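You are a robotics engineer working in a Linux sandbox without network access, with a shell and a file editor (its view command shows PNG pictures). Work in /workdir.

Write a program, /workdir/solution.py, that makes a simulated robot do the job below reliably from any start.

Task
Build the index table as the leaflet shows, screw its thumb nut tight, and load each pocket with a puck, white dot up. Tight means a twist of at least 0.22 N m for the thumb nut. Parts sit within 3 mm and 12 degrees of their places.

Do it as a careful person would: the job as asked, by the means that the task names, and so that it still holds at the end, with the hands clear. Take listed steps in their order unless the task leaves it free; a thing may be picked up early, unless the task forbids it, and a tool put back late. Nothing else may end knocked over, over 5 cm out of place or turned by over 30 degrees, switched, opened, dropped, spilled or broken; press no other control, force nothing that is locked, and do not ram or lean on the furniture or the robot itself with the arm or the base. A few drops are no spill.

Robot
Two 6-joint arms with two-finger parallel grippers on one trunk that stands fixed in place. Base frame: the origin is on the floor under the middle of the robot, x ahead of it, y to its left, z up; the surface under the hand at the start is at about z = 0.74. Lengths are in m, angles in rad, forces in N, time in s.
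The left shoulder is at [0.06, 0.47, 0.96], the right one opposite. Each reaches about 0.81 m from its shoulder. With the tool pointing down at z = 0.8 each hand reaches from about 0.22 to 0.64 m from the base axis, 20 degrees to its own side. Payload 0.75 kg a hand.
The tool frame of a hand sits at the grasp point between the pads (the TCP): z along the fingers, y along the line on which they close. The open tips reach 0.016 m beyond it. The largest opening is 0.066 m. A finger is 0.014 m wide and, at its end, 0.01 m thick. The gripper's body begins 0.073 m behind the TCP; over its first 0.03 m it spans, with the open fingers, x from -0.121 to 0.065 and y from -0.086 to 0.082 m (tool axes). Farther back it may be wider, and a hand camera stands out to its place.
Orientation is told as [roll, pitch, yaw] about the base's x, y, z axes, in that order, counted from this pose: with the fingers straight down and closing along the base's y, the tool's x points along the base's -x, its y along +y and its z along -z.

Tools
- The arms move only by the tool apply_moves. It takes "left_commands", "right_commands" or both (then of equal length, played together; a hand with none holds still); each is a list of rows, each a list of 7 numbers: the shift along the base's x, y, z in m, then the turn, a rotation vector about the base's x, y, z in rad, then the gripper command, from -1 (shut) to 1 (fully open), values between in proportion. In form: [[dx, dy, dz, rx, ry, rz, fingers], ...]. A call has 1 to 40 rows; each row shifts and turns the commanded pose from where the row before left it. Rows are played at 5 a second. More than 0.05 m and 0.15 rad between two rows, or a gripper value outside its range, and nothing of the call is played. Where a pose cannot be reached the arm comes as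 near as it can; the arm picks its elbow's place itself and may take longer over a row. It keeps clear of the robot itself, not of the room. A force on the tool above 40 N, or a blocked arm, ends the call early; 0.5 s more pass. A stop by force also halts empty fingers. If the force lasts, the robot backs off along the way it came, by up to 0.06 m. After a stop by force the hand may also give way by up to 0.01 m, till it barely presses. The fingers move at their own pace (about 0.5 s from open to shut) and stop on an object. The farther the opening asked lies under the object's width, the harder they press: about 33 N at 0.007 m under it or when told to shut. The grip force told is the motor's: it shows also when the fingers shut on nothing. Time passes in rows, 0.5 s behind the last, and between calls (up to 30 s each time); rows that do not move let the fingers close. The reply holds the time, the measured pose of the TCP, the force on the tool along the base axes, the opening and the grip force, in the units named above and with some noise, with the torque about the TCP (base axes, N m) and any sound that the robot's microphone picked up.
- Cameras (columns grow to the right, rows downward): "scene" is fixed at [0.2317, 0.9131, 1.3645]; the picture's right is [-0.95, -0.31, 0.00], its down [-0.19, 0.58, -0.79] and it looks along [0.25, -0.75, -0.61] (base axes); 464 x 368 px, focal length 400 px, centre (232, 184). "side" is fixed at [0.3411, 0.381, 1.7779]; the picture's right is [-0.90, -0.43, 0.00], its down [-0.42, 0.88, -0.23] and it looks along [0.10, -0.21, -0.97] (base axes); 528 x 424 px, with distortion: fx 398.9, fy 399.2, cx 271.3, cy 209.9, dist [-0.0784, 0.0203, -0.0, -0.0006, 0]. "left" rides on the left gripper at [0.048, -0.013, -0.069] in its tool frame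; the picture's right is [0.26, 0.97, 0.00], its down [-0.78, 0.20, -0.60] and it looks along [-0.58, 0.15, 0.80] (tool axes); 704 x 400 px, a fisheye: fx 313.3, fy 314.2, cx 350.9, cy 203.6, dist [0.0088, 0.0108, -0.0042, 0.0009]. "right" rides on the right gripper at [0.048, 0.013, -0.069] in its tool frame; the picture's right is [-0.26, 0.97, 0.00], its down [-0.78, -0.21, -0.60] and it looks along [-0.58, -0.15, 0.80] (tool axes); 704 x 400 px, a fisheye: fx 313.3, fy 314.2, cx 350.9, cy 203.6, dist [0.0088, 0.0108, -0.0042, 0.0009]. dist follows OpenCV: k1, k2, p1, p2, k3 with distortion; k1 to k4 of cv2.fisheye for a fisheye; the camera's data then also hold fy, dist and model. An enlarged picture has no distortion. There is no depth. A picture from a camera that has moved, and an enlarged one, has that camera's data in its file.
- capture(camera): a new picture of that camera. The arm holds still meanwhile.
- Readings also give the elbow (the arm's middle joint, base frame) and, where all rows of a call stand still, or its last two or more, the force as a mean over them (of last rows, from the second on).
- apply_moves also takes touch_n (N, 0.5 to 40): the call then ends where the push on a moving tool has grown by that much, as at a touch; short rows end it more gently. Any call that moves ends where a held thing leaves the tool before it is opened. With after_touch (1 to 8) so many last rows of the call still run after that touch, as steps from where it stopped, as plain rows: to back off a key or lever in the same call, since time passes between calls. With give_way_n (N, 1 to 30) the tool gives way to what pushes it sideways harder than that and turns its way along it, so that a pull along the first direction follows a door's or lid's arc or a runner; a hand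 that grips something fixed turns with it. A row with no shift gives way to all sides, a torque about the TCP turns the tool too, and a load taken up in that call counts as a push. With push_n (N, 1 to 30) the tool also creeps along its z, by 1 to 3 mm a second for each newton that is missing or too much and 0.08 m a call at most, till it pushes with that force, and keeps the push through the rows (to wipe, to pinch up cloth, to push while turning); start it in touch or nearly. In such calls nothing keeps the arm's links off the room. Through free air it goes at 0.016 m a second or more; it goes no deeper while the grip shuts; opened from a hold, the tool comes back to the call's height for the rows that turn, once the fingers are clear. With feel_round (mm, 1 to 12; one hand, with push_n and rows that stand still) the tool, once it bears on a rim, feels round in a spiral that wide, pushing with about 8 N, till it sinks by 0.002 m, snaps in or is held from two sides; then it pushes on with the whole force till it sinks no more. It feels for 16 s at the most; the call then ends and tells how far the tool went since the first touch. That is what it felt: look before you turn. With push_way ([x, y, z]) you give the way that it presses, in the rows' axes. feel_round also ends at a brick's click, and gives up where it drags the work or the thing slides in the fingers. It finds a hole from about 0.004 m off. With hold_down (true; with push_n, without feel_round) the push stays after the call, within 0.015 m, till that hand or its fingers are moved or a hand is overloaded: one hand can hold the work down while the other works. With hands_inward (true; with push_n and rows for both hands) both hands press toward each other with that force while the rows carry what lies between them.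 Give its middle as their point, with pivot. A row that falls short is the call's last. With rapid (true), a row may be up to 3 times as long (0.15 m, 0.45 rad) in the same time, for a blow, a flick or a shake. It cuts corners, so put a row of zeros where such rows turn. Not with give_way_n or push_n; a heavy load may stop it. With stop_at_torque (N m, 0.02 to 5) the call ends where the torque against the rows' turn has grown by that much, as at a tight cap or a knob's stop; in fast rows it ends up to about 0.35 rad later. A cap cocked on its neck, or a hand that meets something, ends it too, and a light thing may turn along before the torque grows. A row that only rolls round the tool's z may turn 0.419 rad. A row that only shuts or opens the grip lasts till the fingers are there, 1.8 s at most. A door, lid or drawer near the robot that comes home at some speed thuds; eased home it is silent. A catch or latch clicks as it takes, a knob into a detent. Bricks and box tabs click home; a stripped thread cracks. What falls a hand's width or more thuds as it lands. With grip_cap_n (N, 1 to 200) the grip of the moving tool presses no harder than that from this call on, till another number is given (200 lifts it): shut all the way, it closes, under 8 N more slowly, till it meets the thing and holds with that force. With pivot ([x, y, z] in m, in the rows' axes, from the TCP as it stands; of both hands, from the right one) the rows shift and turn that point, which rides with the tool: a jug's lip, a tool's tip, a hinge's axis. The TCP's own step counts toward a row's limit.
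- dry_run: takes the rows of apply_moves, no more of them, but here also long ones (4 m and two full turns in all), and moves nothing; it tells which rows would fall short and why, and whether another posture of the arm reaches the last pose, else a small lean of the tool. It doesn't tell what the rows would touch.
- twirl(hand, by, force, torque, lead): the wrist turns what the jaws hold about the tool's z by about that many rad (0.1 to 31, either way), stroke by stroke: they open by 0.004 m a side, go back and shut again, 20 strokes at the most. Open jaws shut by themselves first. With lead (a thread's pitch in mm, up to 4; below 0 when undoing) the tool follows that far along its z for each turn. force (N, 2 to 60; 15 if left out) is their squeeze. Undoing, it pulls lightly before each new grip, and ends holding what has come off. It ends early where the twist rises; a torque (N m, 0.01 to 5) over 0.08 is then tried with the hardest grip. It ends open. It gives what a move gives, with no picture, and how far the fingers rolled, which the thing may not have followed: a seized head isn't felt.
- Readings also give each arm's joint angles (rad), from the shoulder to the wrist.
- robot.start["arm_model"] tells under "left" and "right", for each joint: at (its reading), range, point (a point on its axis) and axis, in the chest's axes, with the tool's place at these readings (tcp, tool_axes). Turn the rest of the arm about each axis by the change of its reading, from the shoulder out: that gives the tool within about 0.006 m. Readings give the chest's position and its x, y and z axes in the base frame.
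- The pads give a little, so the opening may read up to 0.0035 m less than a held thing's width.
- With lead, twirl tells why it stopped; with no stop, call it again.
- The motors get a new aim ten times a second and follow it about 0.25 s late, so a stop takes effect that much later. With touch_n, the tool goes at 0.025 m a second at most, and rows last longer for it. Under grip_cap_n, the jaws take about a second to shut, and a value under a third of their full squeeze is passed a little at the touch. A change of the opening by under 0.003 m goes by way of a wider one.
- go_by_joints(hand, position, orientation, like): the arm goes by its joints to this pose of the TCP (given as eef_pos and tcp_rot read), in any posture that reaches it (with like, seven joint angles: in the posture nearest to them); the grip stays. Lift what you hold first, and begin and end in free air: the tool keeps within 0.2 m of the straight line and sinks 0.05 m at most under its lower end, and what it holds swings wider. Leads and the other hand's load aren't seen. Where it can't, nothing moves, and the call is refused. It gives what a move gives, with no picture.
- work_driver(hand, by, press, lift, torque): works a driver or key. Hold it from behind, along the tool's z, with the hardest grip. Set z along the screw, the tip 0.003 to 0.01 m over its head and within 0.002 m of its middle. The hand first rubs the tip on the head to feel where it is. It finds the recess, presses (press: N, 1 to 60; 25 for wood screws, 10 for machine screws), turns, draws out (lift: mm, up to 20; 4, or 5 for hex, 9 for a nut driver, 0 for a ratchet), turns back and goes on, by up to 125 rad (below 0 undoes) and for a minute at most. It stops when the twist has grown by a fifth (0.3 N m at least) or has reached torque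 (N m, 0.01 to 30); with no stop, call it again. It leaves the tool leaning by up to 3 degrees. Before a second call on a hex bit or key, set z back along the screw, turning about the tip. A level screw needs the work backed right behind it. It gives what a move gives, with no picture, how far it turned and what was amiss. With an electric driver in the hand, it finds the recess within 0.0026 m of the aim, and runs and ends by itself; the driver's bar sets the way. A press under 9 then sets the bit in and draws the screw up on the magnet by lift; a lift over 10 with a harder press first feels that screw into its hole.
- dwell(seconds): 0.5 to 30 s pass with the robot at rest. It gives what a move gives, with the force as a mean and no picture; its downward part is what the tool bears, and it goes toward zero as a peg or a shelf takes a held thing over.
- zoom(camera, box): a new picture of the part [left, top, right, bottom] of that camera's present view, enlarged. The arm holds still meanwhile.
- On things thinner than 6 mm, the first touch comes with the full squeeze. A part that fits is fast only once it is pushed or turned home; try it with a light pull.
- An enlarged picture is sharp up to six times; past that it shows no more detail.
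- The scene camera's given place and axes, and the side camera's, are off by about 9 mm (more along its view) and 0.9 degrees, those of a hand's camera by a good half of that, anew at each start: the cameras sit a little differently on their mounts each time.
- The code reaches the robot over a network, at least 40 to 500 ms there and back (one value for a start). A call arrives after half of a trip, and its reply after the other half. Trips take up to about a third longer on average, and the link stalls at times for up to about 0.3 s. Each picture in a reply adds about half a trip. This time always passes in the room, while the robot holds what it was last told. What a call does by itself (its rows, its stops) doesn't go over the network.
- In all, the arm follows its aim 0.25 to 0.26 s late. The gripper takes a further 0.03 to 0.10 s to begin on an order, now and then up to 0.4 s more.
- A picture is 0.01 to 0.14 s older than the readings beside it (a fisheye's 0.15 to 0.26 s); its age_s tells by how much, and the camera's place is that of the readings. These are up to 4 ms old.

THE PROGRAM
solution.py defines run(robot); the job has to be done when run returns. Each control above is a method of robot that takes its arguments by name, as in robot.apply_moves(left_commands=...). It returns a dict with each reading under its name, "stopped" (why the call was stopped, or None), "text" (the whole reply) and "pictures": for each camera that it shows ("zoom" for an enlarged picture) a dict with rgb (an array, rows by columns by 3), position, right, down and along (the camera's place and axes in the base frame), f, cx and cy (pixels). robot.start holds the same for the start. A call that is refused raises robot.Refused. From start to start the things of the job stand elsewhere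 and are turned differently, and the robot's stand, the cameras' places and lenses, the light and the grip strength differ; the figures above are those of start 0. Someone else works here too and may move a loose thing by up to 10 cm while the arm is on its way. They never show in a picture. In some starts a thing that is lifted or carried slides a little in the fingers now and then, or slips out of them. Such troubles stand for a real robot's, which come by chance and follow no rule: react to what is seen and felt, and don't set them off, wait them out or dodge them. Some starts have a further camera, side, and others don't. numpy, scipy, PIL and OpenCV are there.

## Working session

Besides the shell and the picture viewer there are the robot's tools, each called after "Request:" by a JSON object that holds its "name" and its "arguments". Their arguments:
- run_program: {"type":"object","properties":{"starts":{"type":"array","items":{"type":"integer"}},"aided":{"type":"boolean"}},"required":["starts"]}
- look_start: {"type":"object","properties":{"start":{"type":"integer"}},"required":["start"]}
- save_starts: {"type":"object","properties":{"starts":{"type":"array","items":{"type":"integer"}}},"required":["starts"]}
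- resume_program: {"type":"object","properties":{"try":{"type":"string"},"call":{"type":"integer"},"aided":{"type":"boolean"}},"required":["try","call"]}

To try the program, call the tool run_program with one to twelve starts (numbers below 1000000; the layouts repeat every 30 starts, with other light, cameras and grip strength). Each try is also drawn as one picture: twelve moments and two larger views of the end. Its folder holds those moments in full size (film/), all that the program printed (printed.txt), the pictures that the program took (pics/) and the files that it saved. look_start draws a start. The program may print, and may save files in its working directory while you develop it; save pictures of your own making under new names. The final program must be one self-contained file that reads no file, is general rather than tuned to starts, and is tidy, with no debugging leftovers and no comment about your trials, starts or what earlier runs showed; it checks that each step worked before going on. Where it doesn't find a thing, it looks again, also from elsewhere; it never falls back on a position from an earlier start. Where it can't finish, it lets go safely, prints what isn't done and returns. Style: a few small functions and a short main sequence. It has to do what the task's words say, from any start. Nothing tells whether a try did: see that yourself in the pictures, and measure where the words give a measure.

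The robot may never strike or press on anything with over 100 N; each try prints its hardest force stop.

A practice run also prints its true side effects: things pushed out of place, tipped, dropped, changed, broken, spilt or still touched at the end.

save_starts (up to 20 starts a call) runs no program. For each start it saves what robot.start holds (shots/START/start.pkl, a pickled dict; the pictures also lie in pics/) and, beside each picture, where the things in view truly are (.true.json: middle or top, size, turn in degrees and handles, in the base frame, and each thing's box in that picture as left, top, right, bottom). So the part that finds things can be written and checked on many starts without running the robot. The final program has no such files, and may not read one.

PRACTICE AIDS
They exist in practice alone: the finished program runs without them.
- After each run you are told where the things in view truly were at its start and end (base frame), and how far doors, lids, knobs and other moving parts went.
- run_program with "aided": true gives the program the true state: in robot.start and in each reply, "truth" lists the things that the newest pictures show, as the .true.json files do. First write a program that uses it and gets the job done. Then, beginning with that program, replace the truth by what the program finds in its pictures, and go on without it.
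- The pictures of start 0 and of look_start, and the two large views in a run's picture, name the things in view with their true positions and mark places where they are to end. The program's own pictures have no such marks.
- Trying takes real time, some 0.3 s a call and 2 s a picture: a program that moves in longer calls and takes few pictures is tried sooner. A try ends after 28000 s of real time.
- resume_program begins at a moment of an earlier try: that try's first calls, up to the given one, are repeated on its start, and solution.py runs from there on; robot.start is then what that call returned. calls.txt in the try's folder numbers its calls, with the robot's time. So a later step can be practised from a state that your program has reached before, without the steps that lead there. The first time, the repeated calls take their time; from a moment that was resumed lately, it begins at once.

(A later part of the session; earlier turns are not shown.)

```bash
cd /workdir; cat src/c_vision.py src/d_models.py
```

```text
# ---------------------------------------------------------------- pictures

FINGER = np.array([(-0.0018, 0, 0.0151), (0.008, 0, 0.0151), (-0.0018, 0.002, 0.0151), (0.008, 0.002, 0.0151),
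                   (-0.027, 0.007, -0.055), (0.022, 0.007, -0.055), (-0.027, 0.032, -0.055), (0.022, 0.032, -0.055)])


def project(lens, points):
    """Pixels of points that are given in the camera's frame."""
    if lens.get('model') == 'fisheye':
        angle = np.arctan2(length(points[..., :2]), points[..., 2])
        angle = angle * np.polyval([*lens['dist'][::-1], 1], np.minimum(angle, 1.5) ** 2)
        flat = unit(points[..., :2]) * angle[..., None]
    else:
        flat = points[..., :2] / np.maximum(points[..., 2:], 1e-3)
    return flat * [lens['f'], lens.get('fy', lens['f'])] + [lens['cx'], lens['cy']]


class View:
    """A picture from a hand's camera, with the arm's joint angles and opening at that moment."""

    def __init__(self, arm, picture, with_fingers=False):
        self.arm, self.gap, self.lens, self.rgb = arm, arm.gap, picture, picture['rgb']
        self.focus = np.array([picture['f'], picture.get('fy', picture['f'])])
        self.centre = np.array([picture['cx'], picture['cy']])
        axes = Rotation.from_matrix(np.c_[picture['right'], picture['down'], picture['along']]).as_matrix()
        self.joints = backward(arm.shoulder, pose(picture['position'], axes) @ inverse(arm.given_mount))
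        smooth = cv2.GaussianBlur(self.rgb.astype(np.float32), (0, 0), 1.1)
        total = smooth.sum(2, keepdims=True) + 45
        self.features = np.concatenate([np.log(total), 1.5 * smooth / total], 2)
        self.free = np.ones(total.shape[:2], np.uint8) if with_fingers else self.beside_fingers(arm.gap)

    def tool(self):
        return forward(self.arm.shoulder, self.joints + self.arm.offsets)

    def camera(self):
        return self.tool() @ self.arm.mount

    def project(self, points):
        return project(self.lens, points)

    def beside_fingers(self, gap, margin=0.0006):
        """Ones where the picture is not hidden by the fingers."""
        free = np.ones(self.rgb.shape[:2], np.uint8)
        corners = np.vstack([FINGER + margin * np.array(s) for s in itertools.product((-1, 1), repeat=3)])
        if self.lens.get('model') == 'fisheye':
            rows, columns = np.indices(free.shape)
            free[np.hypot(columns - self.centre[0], rows - self.centre[1]) > 1.05 * self.focus[0]] = 0
        for side in (-1, 1):
            points = apply(inverse(self.arm.mount), (corners + [0, gap / 2, 0]) * [1, side, 1])
            pixels = self.project(points)
            cv2.fillConvexPoly(free, cv2.convexHull(np.clip(pixels, -3e4, 3e4).astype(np.int32)), 0)
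        return free

    def sample(self, image, pixels):
        pixels = np.atleast_2d(np.clip(pixels, -9, 9999)).astype(np.float32)
        return cv2.remap(image, pixels[..., 0], pixels[..., 1], cv2.INTER_LINEAR)

    def outline(self, shape, frame, masked=True):
        """Where the shape's edges lie in the picture: points (camera frame), pixels and normals."""
        edges = placed(frame, shape.seen_from(inverse(frame)[:3, 3]))
        pixels = self.project(edges[:, :3])
        normals = unit(self.project(edges[:, :3] + 1e-5 * edges[:, 3:6]) - pixels)[:, ::-1] * [1, -1]
        keep = ((pixels > 4) & (pixels < np.array(self.free.shape[::-1]) - 5)).all(1)
        if masked and keep.any():
            keep &= self.sample(self.free, pixels[None])[0] > 0
        return edges[keep, :3], pixels[keep], normals[keep]

    def edge_offsets(self, pixels, normals, reach):
        """Edges along each normal: their distances and steepnesses."""
        steps = np.arange(-reach - 2, reach + 2.5)
        along = normals[:, None, ::-1] * [1, -1]
        line = pixels[:, None] + steps[None, :, None] * normals[:, None]
        profile = sum(self.sample(self.features, line + k * along) for k in (-1.5, 0, 1.5)) / 3
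        slope = length(profile[:, 2:] - profile[:, :-2]) / 2
        before, here, after = slope[:, :-2], slope[:, 1:-1], slope[:, 2:]
        peak = (here >= before) & (here > after)
        shift = np.where(peak, 0.5 * (before - after) / np.minimum(before - 2 * here + after, -1e-9), 0)
        return steps[2:-2] + shift, peak * here

    def directions(self, shrink):
        """A small picture of edge directions, as doubled angles."""
        small = cv2.resize(self.features, None, fx=1 / shrink, fy=1 / shrink, interpolation=cv2.INTER_AREA)
        field = ((cv2.Sobel(small, -1, 1, 0) + 1j * cv2.Sobel(small, -1, 0, 1)) ** 2).sum(2) / 64
        field *= cv2.resize(cv2.erode(self.free, np.ones((9, 9))), field.shape[::-1]) / (abs(field) + 0.03 ** 2)
        return cv2.GaussianBlur(np.dstack([field.real, field.imag]).astype(np.float32), (0, 0), 0.8)


def slide(view, shape, frames, reach, shrink=4):
    """Slides each frame (camera frame) across the picture to where its edges fit best; the best first."""
    margin = int(reach * view.focus[0] / length(frames[0][:3, 3]) / shrink) + 1
    field = view.directions(shrink)
    padded = cv2.copyMakeBorder(field, margin, margin, margin, margin, cv2.BORDER_CONSTANT)
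    results = []
    for frame in frames:
        _, pixels, normals = view.outline(shape, frame, masked=False)
        if len(pixels) < 10:
            continue
        template = np.zeros_like(field)
        columns, rows = np.minimum((pixels / shrink).astype(int), np.array(field.shape[1::-1]) - 1).T
        np.add.at(template, (rows, columns), np.c_[normals[:, 0] ** 2 - normals[:, 1] ** 2, 2 * normals.prod(1)])
        _, score, _, best = cv2.minMaxLoc(cv2.matchTemplate(padded, template, cv2.TM_CCORR))
        middle = np.median(pixels, 0) - view.centre
        old, new = (unit(np.r_[p / view.focus, 1]) for p in (middle, middle + shrink * (np.array(best) - margin)))
        results.append((score / len(pixels), pose(matrix=rotation(np.cross(old, new))) @ frame))
    return [frame for _, frame in sorted(results, key=lambda result: -result[0])]


def edge_pull(view, camera, shape, frame, width, masked=True):
    """How the picture's edges pull on the frame: weighted normal equations, and each edge's match."""
    points, pixels, normals = view.outline(shape, inverse(camera) @ frame, masked)
    if len(points) < 8:
        return np.zeros((6, 6)), np.zeros(6), np.zeros(8)
    offsets, steepness = view.edge_offsets(pixels, normals, int(3 * width) + 1)
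    nearness = np.exp(-0.5 * (offsets / width) ** 2)
    likely = nearness * steepness ** 2 / (steepness ** 2 + 0.06 ** 2)
    target = offsets[np.arange(len(points)), likely.argmax(1)]
    weight = likely.max(1) / (likely.max(1) + 0.1) / (1 + width) ** 2 * min(1, 100 / len(points))
    match = (nearness * steepness ** 2 / (steepness ** 2 + 0.012 ** 2)).max(1)
    push = normals * view.focus / points[:, 2:]
    push = np.c_[push, -(push * points[:, :2]).sum(1) / points[:, 2]] @ camera[:3, :3].T
    slopes = np.c_[push, np.cross(apply(camera, points) - frame[:3, 3], push)]
    return slopes.T @ (slopes * weight[:, None]), slopes.T @ (weight * target), match


def refine(sights, shape, frame, prior, spread, widths=(6, 4, 3, 2, 1.5), masked=True, pivot=(0, 0, 0)):
    """Fits a frame to the edges in (view, camera pose) pairs; returns it, its match and its information.

    The spread tells how far the pivot, a point of the shape, may shift and turn from the prior.
    """
    lever = np.eye(6)
    lever[:3, 3:] = np.cross(np.eye(3), prior[:3, :3] @ pivot).T
    stiffness = lever.T @ np.diag(1 / np.square(spread)) @ lever
    for width in np.repeat(widths, 3):
        pulls = [edge_pull(view, camera, shape, frame, width, masked) for view, camera in sights]
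        information = sum(pull[0] for pull in pulls)
        force = sum(pull[1] for pull in pulls) + stiffness @ difference(prior, frame)
        frame = nudged(frame, np.linalg.solve(information + stiffness, force))
    return frame, np.concatenate([pull[2] for pull in pulls]).mean(), information


# ---------------------------------------------------------------- the things of the job
# The base's frame lies on the table under the housing, with x toward the motor's shaft.
# A part's frame lies in the middle of its underside.

SCREWS = [(x, y) for x in (-0.063, 0.093) for y in (-0.058, 0.073)]
MARKS = Shape([box(-0.03, 0.06, -0.065, -0.047, 0.012, step=0.003),
               *[ring(0.00215, 0.0147, centre=screw, count=16) for screw in SCREWS]])
BASE = Shape([MARKS.edges, box(-0.075, 0.105, -0.07, 0.085, 0.0115, step=0.008), rings((17.8, 35.5), (23.5, 36.2))],
             [(0, 0, 0.0237, 0.012, 0.035)])
POCKET = 0.0557 * np.sqrt([0.5, 0.5])


def finger_shape(gap):
    lines = [((-0.0018, 0, 0.0151), (0.008, 0, 0.0151)), ((-0.0018, 0, 0.0151), (-0.0145, 0.0035, -0.02)),
             ((0.008, 0.002, 0.0151), (0.0121, 0.0107, -0.005))]
    edges = []
    for line, side in itertools.product(lines, (-1, 1)):
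        a, b = np.add(line, [0, gap / 2, 0]) * [1, side, 1]
        edges += [[*point, *unit(b - a), 0, 0, -1] for point in np.linspace(a, b, 22)[1:-1]]
    return Shape(edges)


def crank_shape():
    body = arc(0.0259, start=0.77, end=TURN - 0.77)
    hollow = arc(0.0361, (0.05, 0), np.pi + 0.52, np.pi - 0.52, 16)
    arm = np.vstack([path([(0.024, -0.0091), (0.0355, -0.0075)])[:-1], arc(0.0075, (0.0355, 0), -1.57, 1.57, 12),
                     path([(0.0355, 0.0075), (0.024, 0.0091)])[1:]])
    hole = np.vstack([arc(0.0052, start=0.9, end=TURN - 0.9, count=16), path([(0.0032, -0.003), (0.0032, 0.003)], 0.001)])
    return Shape([curve(body, 0.014), curve(body, 0.0003, OUTSIDE), curve(hollow, 0.014), curve(arm, 0.0053),
                  ring(0.0029, 0.0133, centre=(0.0355, 0), count=14), rings((10.2, 27.5)), curve(hole, 0.0275)],
                 [(0, 0, 0.0102, 0.014, 0.0275)], [(-0.004, 0, 0.018, 0, 0.014)])


def cross_shape():
    slot = [path([(0.0355, -0.0032), (0.015, -0.0032)]), path([(0.015, 0.0032), (0.0355, 0.0032)])]
    tips = [arc(0.0356, start=a, end=a + 0.155, count=3) for a in (0.09, -0.245)]
    hollow = arc(0.0266, (0.0354, 0.0354), -1.6, -3.11, 20)
    quarter = [curve(line, 0.008) for line in (*slot, *tips, hollow)] + [curve(hollow, 0.0003, OUTSIDE)]
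    return Shape([fourfold(*quarter), rings((12.6, 21.8)), box(-0.0063, 0.0063, -0.0063, 0.0063, 0.0218)],
                 [(0, 0, 0.0126, 0.008, 0.0218)])


def spindle_shape():
    corner = [riser(0.006, 0.006, 0.028, 0.0915, seen, 0.003) for seen in ((1, 0, 0), (0, 1, 0))]
    flat = [curve(path([(half, -half), (half, half)], 0.0015), z, seen)
            for half, z, seen in ((0.006, 0.028, OUTSIDE), (0.006, 0.0915, (1, 0.6)), (0.0045, 0.094, OUTSIDE))]
    turned = rings((7.5, 1, OUTSIDE), (10.5, 24.3, OUTSIDE), (10.4, 28), (4, 109.5, (1, 1.3)), (3, 111),
                   (10.5, 27.7, BELOW), (4, 109.5, BELOW))
    return Shape([fourfold(*corner, *flat), turned],
                 [(0, 0, 0.0039, 0.094, 0.1095), (0, 0, 0.0105, 0.024, 0.028), (0, 0, 0.0075, 0.001, 0.024)],
                 [(0, 0, 0.006, 0.028, 0.0915)])


def turned_shape(radius, height, *profile):
    return Shape([rings(*profile)], [(0, 0, radius, 0, height)])


@dataclass(eq=False)
class Kind:
    """A kind of part. Its bulk is a few upright cylinders (x, radius, height); the last one is gripped."""
    name: str
    shape: Shape
    colour: str
    face: tuple          # inner and outer radius and height of a ring that shows the colour
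    bulk: list
    tips: float          # how far over the underside the fingertips end
    period: float = 0    # the turn after which it looks the same; 0 if round
    count: int = 1

    def __post_init__(self):
        self.radius = max(x + radius for x, radius, _ in self.bulk)
        self.width, self.height = 2 * self.bulk[-1][1], self.bulk[-1][2]


BEARING = Kind('ball bearing', turned_shape(0.0175, 0.0103, (14.2, 10.8), (10.2, 10.7), (8.3, 11), (7.6, 10),
                                            (17.5, 10.3, BEVEL), (17.5, 0.6, OUTSIDE)),
               'red', (0.0112, 0.0132, 0.0107), [(0, 0.0175, 0.011)], 0.0045)
SPINDLE = Kind('spindle', spindle_shape(), None, None, [(0, 0.0105, 0.028), (0, 0.006, 0.111)], 0.07, TURN / 4)
CRANK = Kind('drive crank', crank_shape(), 'green', (0.007, 0.016, 0.02),
             [(0, 0.026, 0.014), (0.0355, 0.0075, 0.0135), (0, 0.0102, 0.0275)], 0.0165, TURN)
CROSS = Kind('geneva cross', cross_shape(), 'yellow', (0.01, 0.02, 0.015),
             [(0, 0.0356, 0.008), (0, 0.0126, 0.022)], 0.011, TURN / 4)
SLEEVE = Kind('spacer sleeve', turned_shape(0.014, 0.0155, (9.8, 16), (8.8, 15), (13.5, 16), (14, 15.5, BEVEL),
                                            (14, 0.5, OUTSIDE)),
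              'black', (0.0105, 0.013, 0.016), [(0, 0.014, 0.016)], 0.004)
DISC = Kind('index disc', Shape([rings((83.5, 12), (83.5, 0.3, OUTSIDE), (18.1, 28)),
                                 fourfold(ring(0.02, 0.012, centre=POCKET, count=32)),
                                 box(-0.0063, 0.0063, -0.0063, 0.0063, 0.028)], [(0, 0, 0.018, 0.012, 0.028)]),
            'red', (0.04, 0.08, 0.012), [(0, 0.0835, 0.012), (0, 0.018, 0.028)], 0.015, TURN / 4)
WASHER = Kind('clamp washer', turned_shape(0.017, 0.0075, (5.3, 8), (4.3, 7), (16.5, 8), (17, 7.5, BEVEL), (17, 0.5, OUTSIDE)),
              'blue', (0.007, 0.015, 0.008), [(0, 0.017, 0.008)], 0.0015)
NUT = Kind('thumb nut', Shape([rings((4.3, 19.3), (5, 20), (17.5, 20))], [(0, 0, 0.0178, 0.008, 0.019)]),
           'black', (0.006, 0.016, 0.02), [(0, 0.018, 0.02)], 0.005)
PUCK = Kind('work puck', turned_shape(0.019, 0.018, (9, 19.1), (18, 19), (19, 18, BEVEL), (19, 1, OUTSIDE)),
            'black', (0.0105, 0.017, 0.019), [(0, 0.019, 0.019)], 0.009, count=4)
KINDS = (BEARING, SPINDLE, CRANK, CROSS, SLEEVE, DISC, WASHER, NUT, PUCK)
SOCKET_FLOOR, NUT_ON_THREAD, NUT_SEATED = 0.008, 0.1268, 0.119
BOARD = Kind('peg board', Shape([box(-0.167, 0.032, -0.035, 0.035, 0.007, step=0.005), rings((13.6, 27), (13.6, 7, OUTSIDE)),
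                                 placed(pose(SOCKET_FLOOR * UP), SPINDLE.shape.edges)],
                                [(0, 0, 0.0136, 0.007, 0.027)], [(0, 0, 0.006, 0.027, 0.1)]), None, None, [(0, 0, 0)], 0)
# Slopes of a lying spindle, and the heights of its middle: on the table, and with an end or both on something low.
SPINDLE_RESTS = [(0.07, 0.0086), (0.18, 0.0125), (0.28, 0.016), (-0.05, 0.012), (-0.15, 0.015), (0.07, 0.018)]


def lying(point, heading, slope=0.07, height=0.0086):
    """The frame of a spindle that lies on a flat, with its middle over a point and its thread toward the heading."""
    return upright(*point[:2], TABLE + height, heading) @ pitch(TURN / 4 + slope) @ pose(-SPINDLE.height / 2 * UP)


def is_lying(frame):
    return tilt_of(frame) > 1


def at_rest(frame):
    """A measured frame without what is likely to be error: a slight tilt, or the roll and depth of a lying spindle."""
    if is_lying(frame):
        middle, slope = apply(frame, SPINDLE.height / 2 * UP), tilt_of(frame) - TURN / 4
        least = max(0.0105 - 0.0275 * slope, 0.006 + 0.036 * slope)
        return lying(middle, np.arctan2(frame[1, 2], frame[0, 2]), slope, max(middle[2] - TABLE, least))
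    return upright(*frame[:3, 3], yaw_of(frame)) if tilt_of(frame) < 0.025 else frame


@dataclass(eq=False)
class Thing:
    kind: Kind
    frame: np.ndarray
    fitted: bool = False
```

```bash
cd /workdir; cat src/e_arm.py src/f_finding.py
```

```text
# ---------------------------------------------------------------- the arms

OPEN = 0.066
STIFFNESS = np.array([40, 100, 110, 30, 55, 11])
# The ranges in x, y and z of the fingers' rail, the camera, and the wrist with the housing behind it.
HAND_BOXES = np.array([[(-0.036, 0.04), (-0.086, 0.086), (-0.11, -0.07)], [(0, 0.067), (-0.03, 0.03), (-0.09, -0.066)],
                       [(-0.121, 0.045), (-0.04, 0.04), (-0.23, -0.088)]])
HAND_CORNERS = np.vstack([list(itertools.product(*ranges)) for ranges in HAND_BOXES])


def near_trunk(tool):
    """Whether a low hand is closer to the robot's body than the robot lets it go."""
    if tool[0, 3] > 0.45 or tool[2, 3] > 0.88:
        return False
    return apply(tool, HAND_CORNERS)[:, 0].min() < 0.175 or apply(tool, -0.09 * UP)[0] < 0.265


class Arm:
    """One arm, moved in true poses: its calibration and the give and friction of its joints are allowed for."""

    def __init__(self, robot, side):
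        sign = 1 if side == 'left' else -1
        axes = [[0.2562 * sign, -0.7765, -0.5755], [0.9666, 0.206 * sign, 0.1525 * sign], [-0.001, -0.5955, 0.8034]]
        self.robot, self.side, self.sign = robot, side, sign
        self.shoulder = np.array([0.06, 0.47 * sign, 0.96])
        self.given_mount = pose([0.0477, -0.0122 * sign, -0.0698], Rotation.from_matrix(axes).as_matrix())
        self.mount, self.offsets = self.given_mount, np.zeros(6)
        self.trim, self.opening = np.zeros(6), OPEN
        self.lens = robot.start['pictures'][side]
        self.read(robot.start)
        self.aim = self.joints + self.lag(self.joints)

    def read(self, reply):
        axes = Rotation.from_euler('xyz', reply[self.side + '_tcp_rot']).as_matrix() @ np.diag([-1, 1, -1])
        self.joints = backward(self.shoulder, pose(reply[self.side + '_eef_pos'], axes))
        self.gap, self.reply = reply[self.side + '_finger_gap'], reply

    def tool(self):
        return forward(self.shoulder, self.joints + self.offsets)

    def push(self):
        """The upward force on the tool, with the joints' friction in it."""
        return self.reply[self.side + '_contact_force'][2]

    def twist(self):
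        """The torque of the roll joint, told as a clockwise torque about the upright."""
        along = forward(self.shoulder, self.joints)[:3, 2]
        return np.dot(self.reply[self.side + '_wrist_torque'], along) / along[2]

    def bearing_to(self, point):
        return np.arctan2(point[1] - self.shoulder[1], point[0] - self.shoulder[0])

    def reaches(self, tool, limit=0.588):
        if length(wrist_of(tool) - self.shoulder) > limit or near_trunk(tool):
            return False
        q = backward(self.shoulder, tool)
        return (q > LOWEST).all() and (q < HIGHEST).all()

    def lifted(self, tool, height):
        """The tool raised to at least that height; drawn in and unbent where it would be out of reach."""
        tool = raised(tool, max(0, height - tool[2, 3]))
        wrist = wrist_of(tool) - self.shoulder
        excess = length(wrist[:2]) - np.sqrt(max(0.595 ** 2 - wrist[2] ** 2, 0))
        tool = pose(np.r_[-max(excess, 0) * unit(wrist[:2]), 0]) @ tool
        return forward(self.shoulder, np.clip(backward(self.shoulder, tool), LOWEST + 0.02, HIGHEST - 0.02))

    def lag(self, q, way=0):
        """How far the command must lie ahead of each joint, against weight and, on its way, against friction."""
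        reach = UPPER_ARM * np.sin(q[1] + CROOK) + FOREARM * np.sin(q[1] + q[2]) - 0.26
        weight = np.array([0, -0.0105 - 0.048 * reach, -0.011, 0, 0, 0])
        friction = np.array([0.0035, 0.006 + 0.02 * reach, 0.005, 0.001, 0.001, 0.003])
        return weight + friction * way + self.trim

    def rows(self, start, end):
        """As few rows as may lead from one joint aim to another."""
        for count in range(2, 200):
            tools = [forward(self.shoulder, q) for q in np.linspace(start, end, count)]
            steps = np.array([difference(b, a) for a, b in zip(tools, tools[1:])])
            if length(steps[:, :3]).max() < 0.047 and length(steps[:, 3:]).max() < 0.14:
                break
        return [[*step, 2 * self.opening / OPEN - 1] for step in steps.tolist()]

    def play(self, aims, **options):
        """Sends joint aims as rows."""
        rows = [row for start, end in zip([self.aim, *aims], aims) for row in self.rows(start, end)]
        self.aim = aims[-1]
        for first in range(0, len(rows), 40):
            self.read(self.robot.apply_moves(**{self.side + '_commands': rows[first:first + 40]}, **options))
            if self.reply['stopped'] or any('out of reach' in name for name in self.reply):
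                self.trim = np.zeros(6)
                self.aim = self.joints + self.lag(self.joints)
                raise Trouble(f"the {self.side} arm ended its move early: {self.reply['stopped'] or 'out of reach'}")

    def drive(self, goals, touching=False, force=0.0, rest=True, **options):
        """Moves through joint angles, pressing down with a force. In free air, what the lag model missed is allowed for."""
        if not touching:
            self.trim += self.aim - self.joints - self.lag(self.joints)
        aims, last, way = [], self.joints, 0
        for q in goals + goals[-1:] * 2 * rest:
            way = np.clip(way + (q - last) / 0.002, -1, 1)
            push = -force * jacobian(self.shoulder, q, forward(self.shoulder, q)[:3, 3])[2] / STIFFNESS
            aims.append(q + self.lag(q, way) + push)
            last = q
        self.play(aims + [last + self.lag(last) + push] * rest, **options)

    def dip(self, depth, touching):
        """Lowers the tool by the shoulder alone."""
        step = np.array([0, depth / length(self.tool()[:2, 3] - self.shoulder[:2]), 0, 0, 0, 0])
        self.drive([self.joints + share * step for share in (0.3, 0.6, 0.85, 1)], touching)

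    def skid(self, spot):
        """The heading in which a spot of the tool skids when a dip presses it on something."""
        slopes = jacobian(self.shoulder, self.joints, apply(self.tool(), spot))[:3]
        give = slopes @ (slopes[2] / STIFFNESS)
        x, y, _ = give / give[2] - slopes[:, 1] / slopes[2, 1]
        return np.arctan2(y, x)

    def rub(self):
        """Takes the fingertips round a small spiral and back by the wrist alone, and rolls them to and fro."""
        self.play([self.aim + np.sin(t / 4) * np.array([0, 0, 0, 0.014 * np.cos(t), 0.012 * np.sin(t), 0.06 * np.sin(1.5 * t)])
                   for t in np.linspace(0, 2 * TURN, 19)[1:]])

    def relax(self):
        """Takes the strain out of the arm, so that it stays where it is when it lets go."""
        self.play([self.joints + self.lag(self.joints)])

    def line(self, start, end, pace=0.03):
        """Tool poses on a straight line, with a gentle start and end."""
        ends = []
        for tool in (start, end):
            waist = self.bearing_to(wrist_of(tool))
            azimuth = waist + wrap(yaw_of(tool @ pitch(np.pi)) - waist)
            ends.append(np.r_[tool[:3, 3], rotvec(tool @ inverse(facing(azimuth, 0))), azimuth])
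        step = ends[1] - ends[0]
        times = np.linspace(0, np.pi, int(max(length(step[:3]) / pace, length(step[3:]) / 0.085)) + 2)[1:]
        return [pose(v[:3], swung(v[3:6], v[6])) for v in ends[0] + np.outer(0.5 - 0.5 * np.cos(times), step)]

    def route(self, corners, pace=0.03):
        corners = [self.tool(), *corners]
        return [tool for a, b in zip(corners, corners[1:]) for tool in self.line(a, b, pace)]

    def joints_for(self, tool):
        return backward(self.shoulder, tool) - self.offsets

    def move(self, *corners, pace=0.03, touching=False, force=0.0, **options):
        self.drive([self.joints_for(tool) for tool in self.route(corners, pace)], touching, force, **options)

    def error_at(self, goal, spot):
        """How far a spot of the tool is from its place at the goal, and how the joints move it."""
        return (difference(goal @ pose(spot), self.tool() @ pose(spot)),
                jacobian(self.shoulder, self.joints + self.offsets, apply(self.tool(), spot)))

    def correction(self, goal, spot, slack, movers, upward):
        """Joint steps toward the goal. Big joints that are within their slack stay, and the movers make up for them."""
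        error, slopes = self.error_at(goal, spot)
        step, weights = self.joints_for(goal) - self.joints, np.array([1, 1, upward, 0.03, 0.03, 0.05])
        step[:3] *= abs(step[:3]) > slack
        step[movers] += np.linalg.lstsq(slopes[:, movers] * weights[:, None], (error - slopes @ step) * weights, rcond=None)[0]
        return step

    def settle(self, goal, across, height, spot=(0, 0, 0.012)):
        """Corrects the pose until a spot of the tool is in its place; returns what is left."""
        trim, shifts = self.trim.copy(), []
        for ease in np.linspace(1, 1.7, 10):
            error, _ = self.error_at(goal, spot)
            if length(error[:2]) < across * ease and abs(error[2]) < height * ease and length(error[3:]) < 0.014 * ease:
                break
            shifts.append(error[:3])
            if len(shifts) > 2 and length(shifts[-1]) > 0.005 and length(shifts[-1] - shifts[-3]) < 0.001:
                self.trim = trim
                self.relax()
                raise Trouble(f'the {self.side} hand is held up')
            slack = np.array([0.003, 0.001, 0.005] if abs(error[2]) > height * ease else [0.004, 0.006, 0.008]) * ease
            step = self.correction(goal, spot, slack, [3, 4, 5], 0.05)
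            self.drive([self.joints + step / 2, self.joints + step])
        return error

    def line_up(self, goal, spot, height, across):
        """Sets the arm at a height over the goal, so that a dip takes a spot of the tool there."""
        for ease in np.linspace(1, 1.7, 10):
            error, slopes = self.error_at(goal, spot)
            left, spare = error - slopes[:, 1] * error[2] / slopes[2, 1], -error[2] - height
            if length(left[:2]) < across * ease and length(left[3:]) < 0.014 * ease and -0.002 < spare < 0.004:
                break
            step = self.correction(goal, spot, np.array([0.004, 0, 0.008]) * ease, [1, 3, 4, 5], 1)
            step[1] += height / slopes[2, 1]
            step[1] *= not -0.003 < step[1] < 0.006
            self.drive([self.joints + step / 2, self.joints + step])
        note('  lined up', left * 1e3, round(spare * 1e3, 1))

    def grip(self, opening, **options):
        self.opening = opening
        self.play([self.aim] * 2, **options)

    def picture(self, take, **options):
        """A view taken while the arm is at rest."""
        for _ in range(4):
            view = View(self, take(), **options)
            moved = length(difference(view.tool(), self.tool())[:3])
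            self.joints = view.joints
            if moved < 0.0008:
                break
        return view

    def capture(self):
        return self.picture(lambda: self.robot.capture(camera=self.side)['pictures'][self.side])

    def zoom(self, point, radius, **options):
        """An enlarged view of a ball round a point."""
        seen = apply(inverse(self.tool() @ self.mount), point)
        half = np.clip(self.lens['f'] * np.arctan(radius / length(seen)), 60, 200)
        middle = np.clip(project(self.lens, seen), half, np.array(self.lens['rgb'].shape[1::-1]) - half)
        region = [int(v) for v in (*(middle - half), *(middle + half))]
        return self.picture(lambda: self.robot.zoom(camera=self.side, box=region)['pictures']['zoom'], **options)

    def view_pose(self, point, distance, sway=(0, 0), turn=0.0):
        """A pose that points at a point from a distance, leaning outward only as far as the reach asks."""
        bearing = self.bearing_to(point)
        for outward in sorted(np.arange(-0.6, 1.3, 0.03), key=abs):
            swing = apply(spin(bearing), [sway[1], -sway[0] - outward, 0])
            tool = pose(point, swung(swing, bearing + turn)) @ pose(-distance * UP)
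            if self.reaches(tool, 0.575) and self.reaches(raised(tool, 0.03)):
                return tool
        return None


# ---------------------------------------------------------------- finding things

HUES = dict(red=(5, 22), yellow=(45, 18), green=(130, 40), blue=(205, 30))
CELL = 0.0015
SPOT_HEIGHT = 0.012


def balanced(view):
    """The picture in shares of the table's own colour, or of a grey as bright as most of the picture."""
    rgb = cv2.GaussianBlur(view.rgb.astype(np.float32), (0, 0), 0.7) + 1
    grey = rgb[(view.free > 0) & (np.ptp(rgb, axis=2) < 0.3 * rgb.max(2)) & (rgb.max(2) > 85)]
    table = np.median(grey, 0) if len(grey) > 500 else np.full(3, 170, np.float32)
    return rgb / table / max(1, 0.85 * float(np.percentile(rgb.max(2)[view.free > 0], 60) / table.max()))


def shows(colours, name):
    """How clearly balanced colours are the named one, from 0 to 1."""
    hue, saturation, value = np.moveaxis(cv2.cvtColor(colours.astype(np.float32), cv2.COLOR_RGB2HSV), -1, 0)
    if name == 'black':
        return np.clip((0.72 - value) / 0.2, 0, 1) * np.clip((0.55 - saturation) / 0.15, 0, 1)
    if name == 'grey':
        return np.clip((0.93 - value) / 0.15, 0, 1) * (value > 0.4) * (saturation < 0.2)
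    middle, width = HUES[name]
    return (abs(wrap(hue - middle, 360)) < width) * np.clip((saturation - 0.1) / 0.2, 0, 1) * (value > 0.25)


def turned_grid(yaw, reach):
    """For the cells of a plan within reach of its middle: how far they lie along and across a heading."""
    steps = np.arange(-int(reach / CELL), int(reach / CELL) + 1) * CELL
    x, y = np.meshgrid(steps, steps, indexing='ij')
    return x * np.cos(yaw) + y * np.sin(yaw), y * np.cos(yaw) - x * np.sin(yaw)


def mean_over(image, mask):
    return cv2.filter2D(image.astype(np.float32), -1, (mask / mask.sum()).astype(np.float32), borderType=cv2.BORDER_CONSTANT)


class Plan:
    """A view laid flat on a level plane over the table, within bounds (x0, x1, y0, y1)."""

    def __init__(self, view, bounds, height):
        grid = np.meshgrid(np.arange(*bounds[:2], CELL), np.arange(*bounds[2:], CELL), [TABLE + height], indexing='ij')
        self.points, camera = np.concatenate(grid, 2), view.camera()
        pixels = view.project(apply(inverse(camera), self.points))
        self.colours = view.sample(balanced(view), pixels)
        steep = unit(camera[:3, 3] - self.points)[..., 2] > 0.55
        self.known = (view.sample(cv2.erode(view.free, np.ones((5, 5))), pixels) * steep).astype(np.float32)

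    def blobs(self, colour, inside, around):
        """How much more the colour shows within one mask than within another, at every point."""
        strength = shows(self.colours, colour) * self.known
        sums = [[mean_over(image, mask) for image in (strength, self.known)] for mask in (inside, around)]
        (within, known), (outside, known_outside) = sums
        return (within / (known + 0.01) - 1.7 * outside / (known_outside + 0.01)) * (known > 0.65) * (known_outside > 0.45)

    def peaks(self, score, least, spacing=0.03):
        tops = (score == cv2.dilate(score, np.ones((int(spacing / CELL) | 1,) * 2))) & (score > least)
        peaks = []
        for strength, point in sorted(zip(score[tops], self.points[tops]), key=lambda peak: -peak[0]):
            if all(length(point - other) > spacing / 2 for _, other in peaks):
                peaks.append((strength, point))
        return peaks

    def spots(self, colour, radius, least):
        distance = np.hypot(*turned_grid(0, radius + 0.014))
        return self.peaks(self.blobs(colour, distance < radius, abs(distance - radius - 0.009) < 0.004), least, 1.7 * radius)

    def boards(self):
        """Scores and likely middles of the peg board; the best first."""
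        found = []
        for yaw in np.radians(np.arange(-180, 0, 7.5)):
            along, across = turned_grid(yaw, 0.12)
            beyond = np.maximum(abs(along) - 0.1, abs(across) - 0.035)
            found += self.peaks(self.blobs('grey', beyond < 0, abs(beyond - 0.01) < 0.006), 0.2, 0.1)[:1]
        return sorted(found, key=lambda board: -board[0])

    def rods(self):
        """Scores and likely middles of a loose spindle: two edges side by side that end where it does."""
        shade = np.log(self.colours.sum(2) + 0.1)
        field = (cv2.Sobel(shade, -1, 0, 1) + 1j * cv2.Sobel(shade, -1, 1, 0)) ** 2 / 64
        field *= cv2.erode(self.known, np.ones((3, 3))) / (abs(field) + 0.025 ** 2)
        scores = []
        for yaw in np.arange(0, np.pi, 0.07):
            (along, across), edges = turned_grid(yaw, 0.09), -(field * np.exp(-2j * yaw)).real
            sides = [mean_over(edges, (abs(along) < 0.045) & (abs(across - side) < 0.0025)) for side in (-0.0065, 0.0065)]
            ends = [mean_over(edges, (abs(along - end) < 0.012) & (abs(across) < 0.009)) for end in (-0.075, 0.075)]
            scores.append(np.minimum(*sides) - 0.5 * sum(np.maximum(end, 0) for end in ends))
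        return self.peaks(np.max(scores, 0), 0.2, 0.06)


def colour_match(view, kind, frame):
    """The share of the part's face that has the right colour; only a puck has a white middle."""
    if kind.colour is None:
        return 1.0
    inner, outer, z = kind.face
    colours, seen = balanced(view), inverse(view.camera()) @ frame
    face = view.project(apply(seen, np.vstack([ring(r, z)[:, :3] for r in np.linspace(inner, outer, 3)])))[None]
    free = view.sample(view.free, face) > 0
    share = shows(view.sample(colours, face), kind.colour)[free].mean() if free.any() else 0
    if kind.colour == 'black':
        dot = view.sample(colours, view.project(apply(seen, ring(0.007, z)[:, :3]))[None])
        share *= (np.mean(dot.mean(2) > 0.8) > 0.6) == (kind is PUCK)
    return share


def share_in_sight(view, kind, frame):
    """The share of the part's edges that neither the fingers nor the picture's border hide."""
    seen = inverse(view.camera()) @ frame
    return len(view.outline(kind.shape, seen)[0]) / max(len(kind.shape.seen_from(inverse(seen)[:3, 3])), 1)


def fit_part(view, kind, guesses, reach, spread):
    """The best (frame, match) for a part near the guesses."""
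    camera, fits = view.camera(), [(guesses[0], 0)]
    for frame in slide(view, kind.shape, [inverse(camera) @ guess for guess in guesses], reach)[:3]:
        frame = camera @ frame
        prior = min(guesses, key=lambda guess: length(difference(guess, frame)[2:] * [10, 1, 1, 1]))
        sight = frame[:3, 3] - camera[:3, 3]
        frame = pose(frame[:3, 3] + sight * (prior[2, 3] - frame[2, 3]) / min(sight[2], -0.02), prior)
        frame, match, _ = refine([(view, camera)], kind.shape, frame, frame, spread)
        doubt = min(1, colour_match(view, kind, frame) / 0.4) * min(1, share_in_sight(view, kind, frame) / 0.7)
        fits.append((frame, match * doubt))
    return max(fits, key=lambda fit: fit[1])


def identify(view, kinds, point):
    """Which of the kinds stands near the point, and how: (kind, frame, match)."""
    fits = []
    for kind in kinds:
        yaws = np.arange(0, kind.period or 0.1, 0.13)
        guesses = [upright(*(point + z * UP), yaw) for yaw in yaws for z in (-SPOT_HEIGHT, 0.002)]
        fits.append((kind, *fit_part(view, kind, guesses, 0.02, [0.01, 0.01, 0.006, 0.01, 0.01, 0.2])))
    return max(fits, key=lambda fit: fit[2])


def fit_tilted(view, kind, frame):
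    """The best (frame, match) for a part that may lean on something."""
    swings = [apply(spin(angle), [tilt, 0, 0]) for tilt in (0.2, 0.45) for angle in np.arange(8) * TURN / 8]
    level = upright(*frame[:2, 3], TABLE + 0.005 if frame[2, 3] < TABLE + 0.05 else frame[2, 3], yaw_of(frame))
    guesses = [nudged(level, np.r_[0, 0, 0, swing]) @ spin(yaw) for swing in [np.zeros(3), *swings]
               for yaw in ((-0.1, 0, 0.1) if kind.period else (0,))]
    return fit_part(view, kind, guesses, 0.012, [0.01, 0.01, 0.008, 0.15, 0.15, 0.2])



def fit_spindle(view, point):
    """The best (frame, match) for a spindle whose middle is seen near a point, lying or standing."""
    eye, spread = view.camera()[:3, 3], [0.01, 0.01, 0.004, 0.06, 0.06, 0.06]
    guesses = [lying(point, heading, 0.1, 0.011) for heading in np.arange(0, TURN, 0.08)]
    rough, _ = fit_part(view, SPINDLE, guesses, 0.03, spread)
    middle, heading = apply(rough, SPINDLE.height / 2 * UP), np.arctan2(rough[1, 2], rough[0, 2])
    fits = [fit_part(view, SPINDLE, [lying(middle, heading + flip, *rest) for rest in SPINDLE_RESTS], 0.025, spread)
            for flip in (0, np.pi)]
    foot = point + (eye - point) * (TABLE + 0.06 - point[2]) / (eye[2] - point[2])
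    guesses = [upright(*foot[:2], TABLE + z, yaw) for z in (0, SOCKET_FLOOR) for yaw in np.arange(0, SPINDLE.period, 0.13)]
    fits.append(fit_part(view, SPINDLE, guesses, 0.03, [0.01, 0.01, 0.004, 0.02, 0.02, 0.2]))
    note('spindle fits', [round(fit[1], 2) for fit in fits])
    return max(fits, key=lambda fit: fit[1])
```

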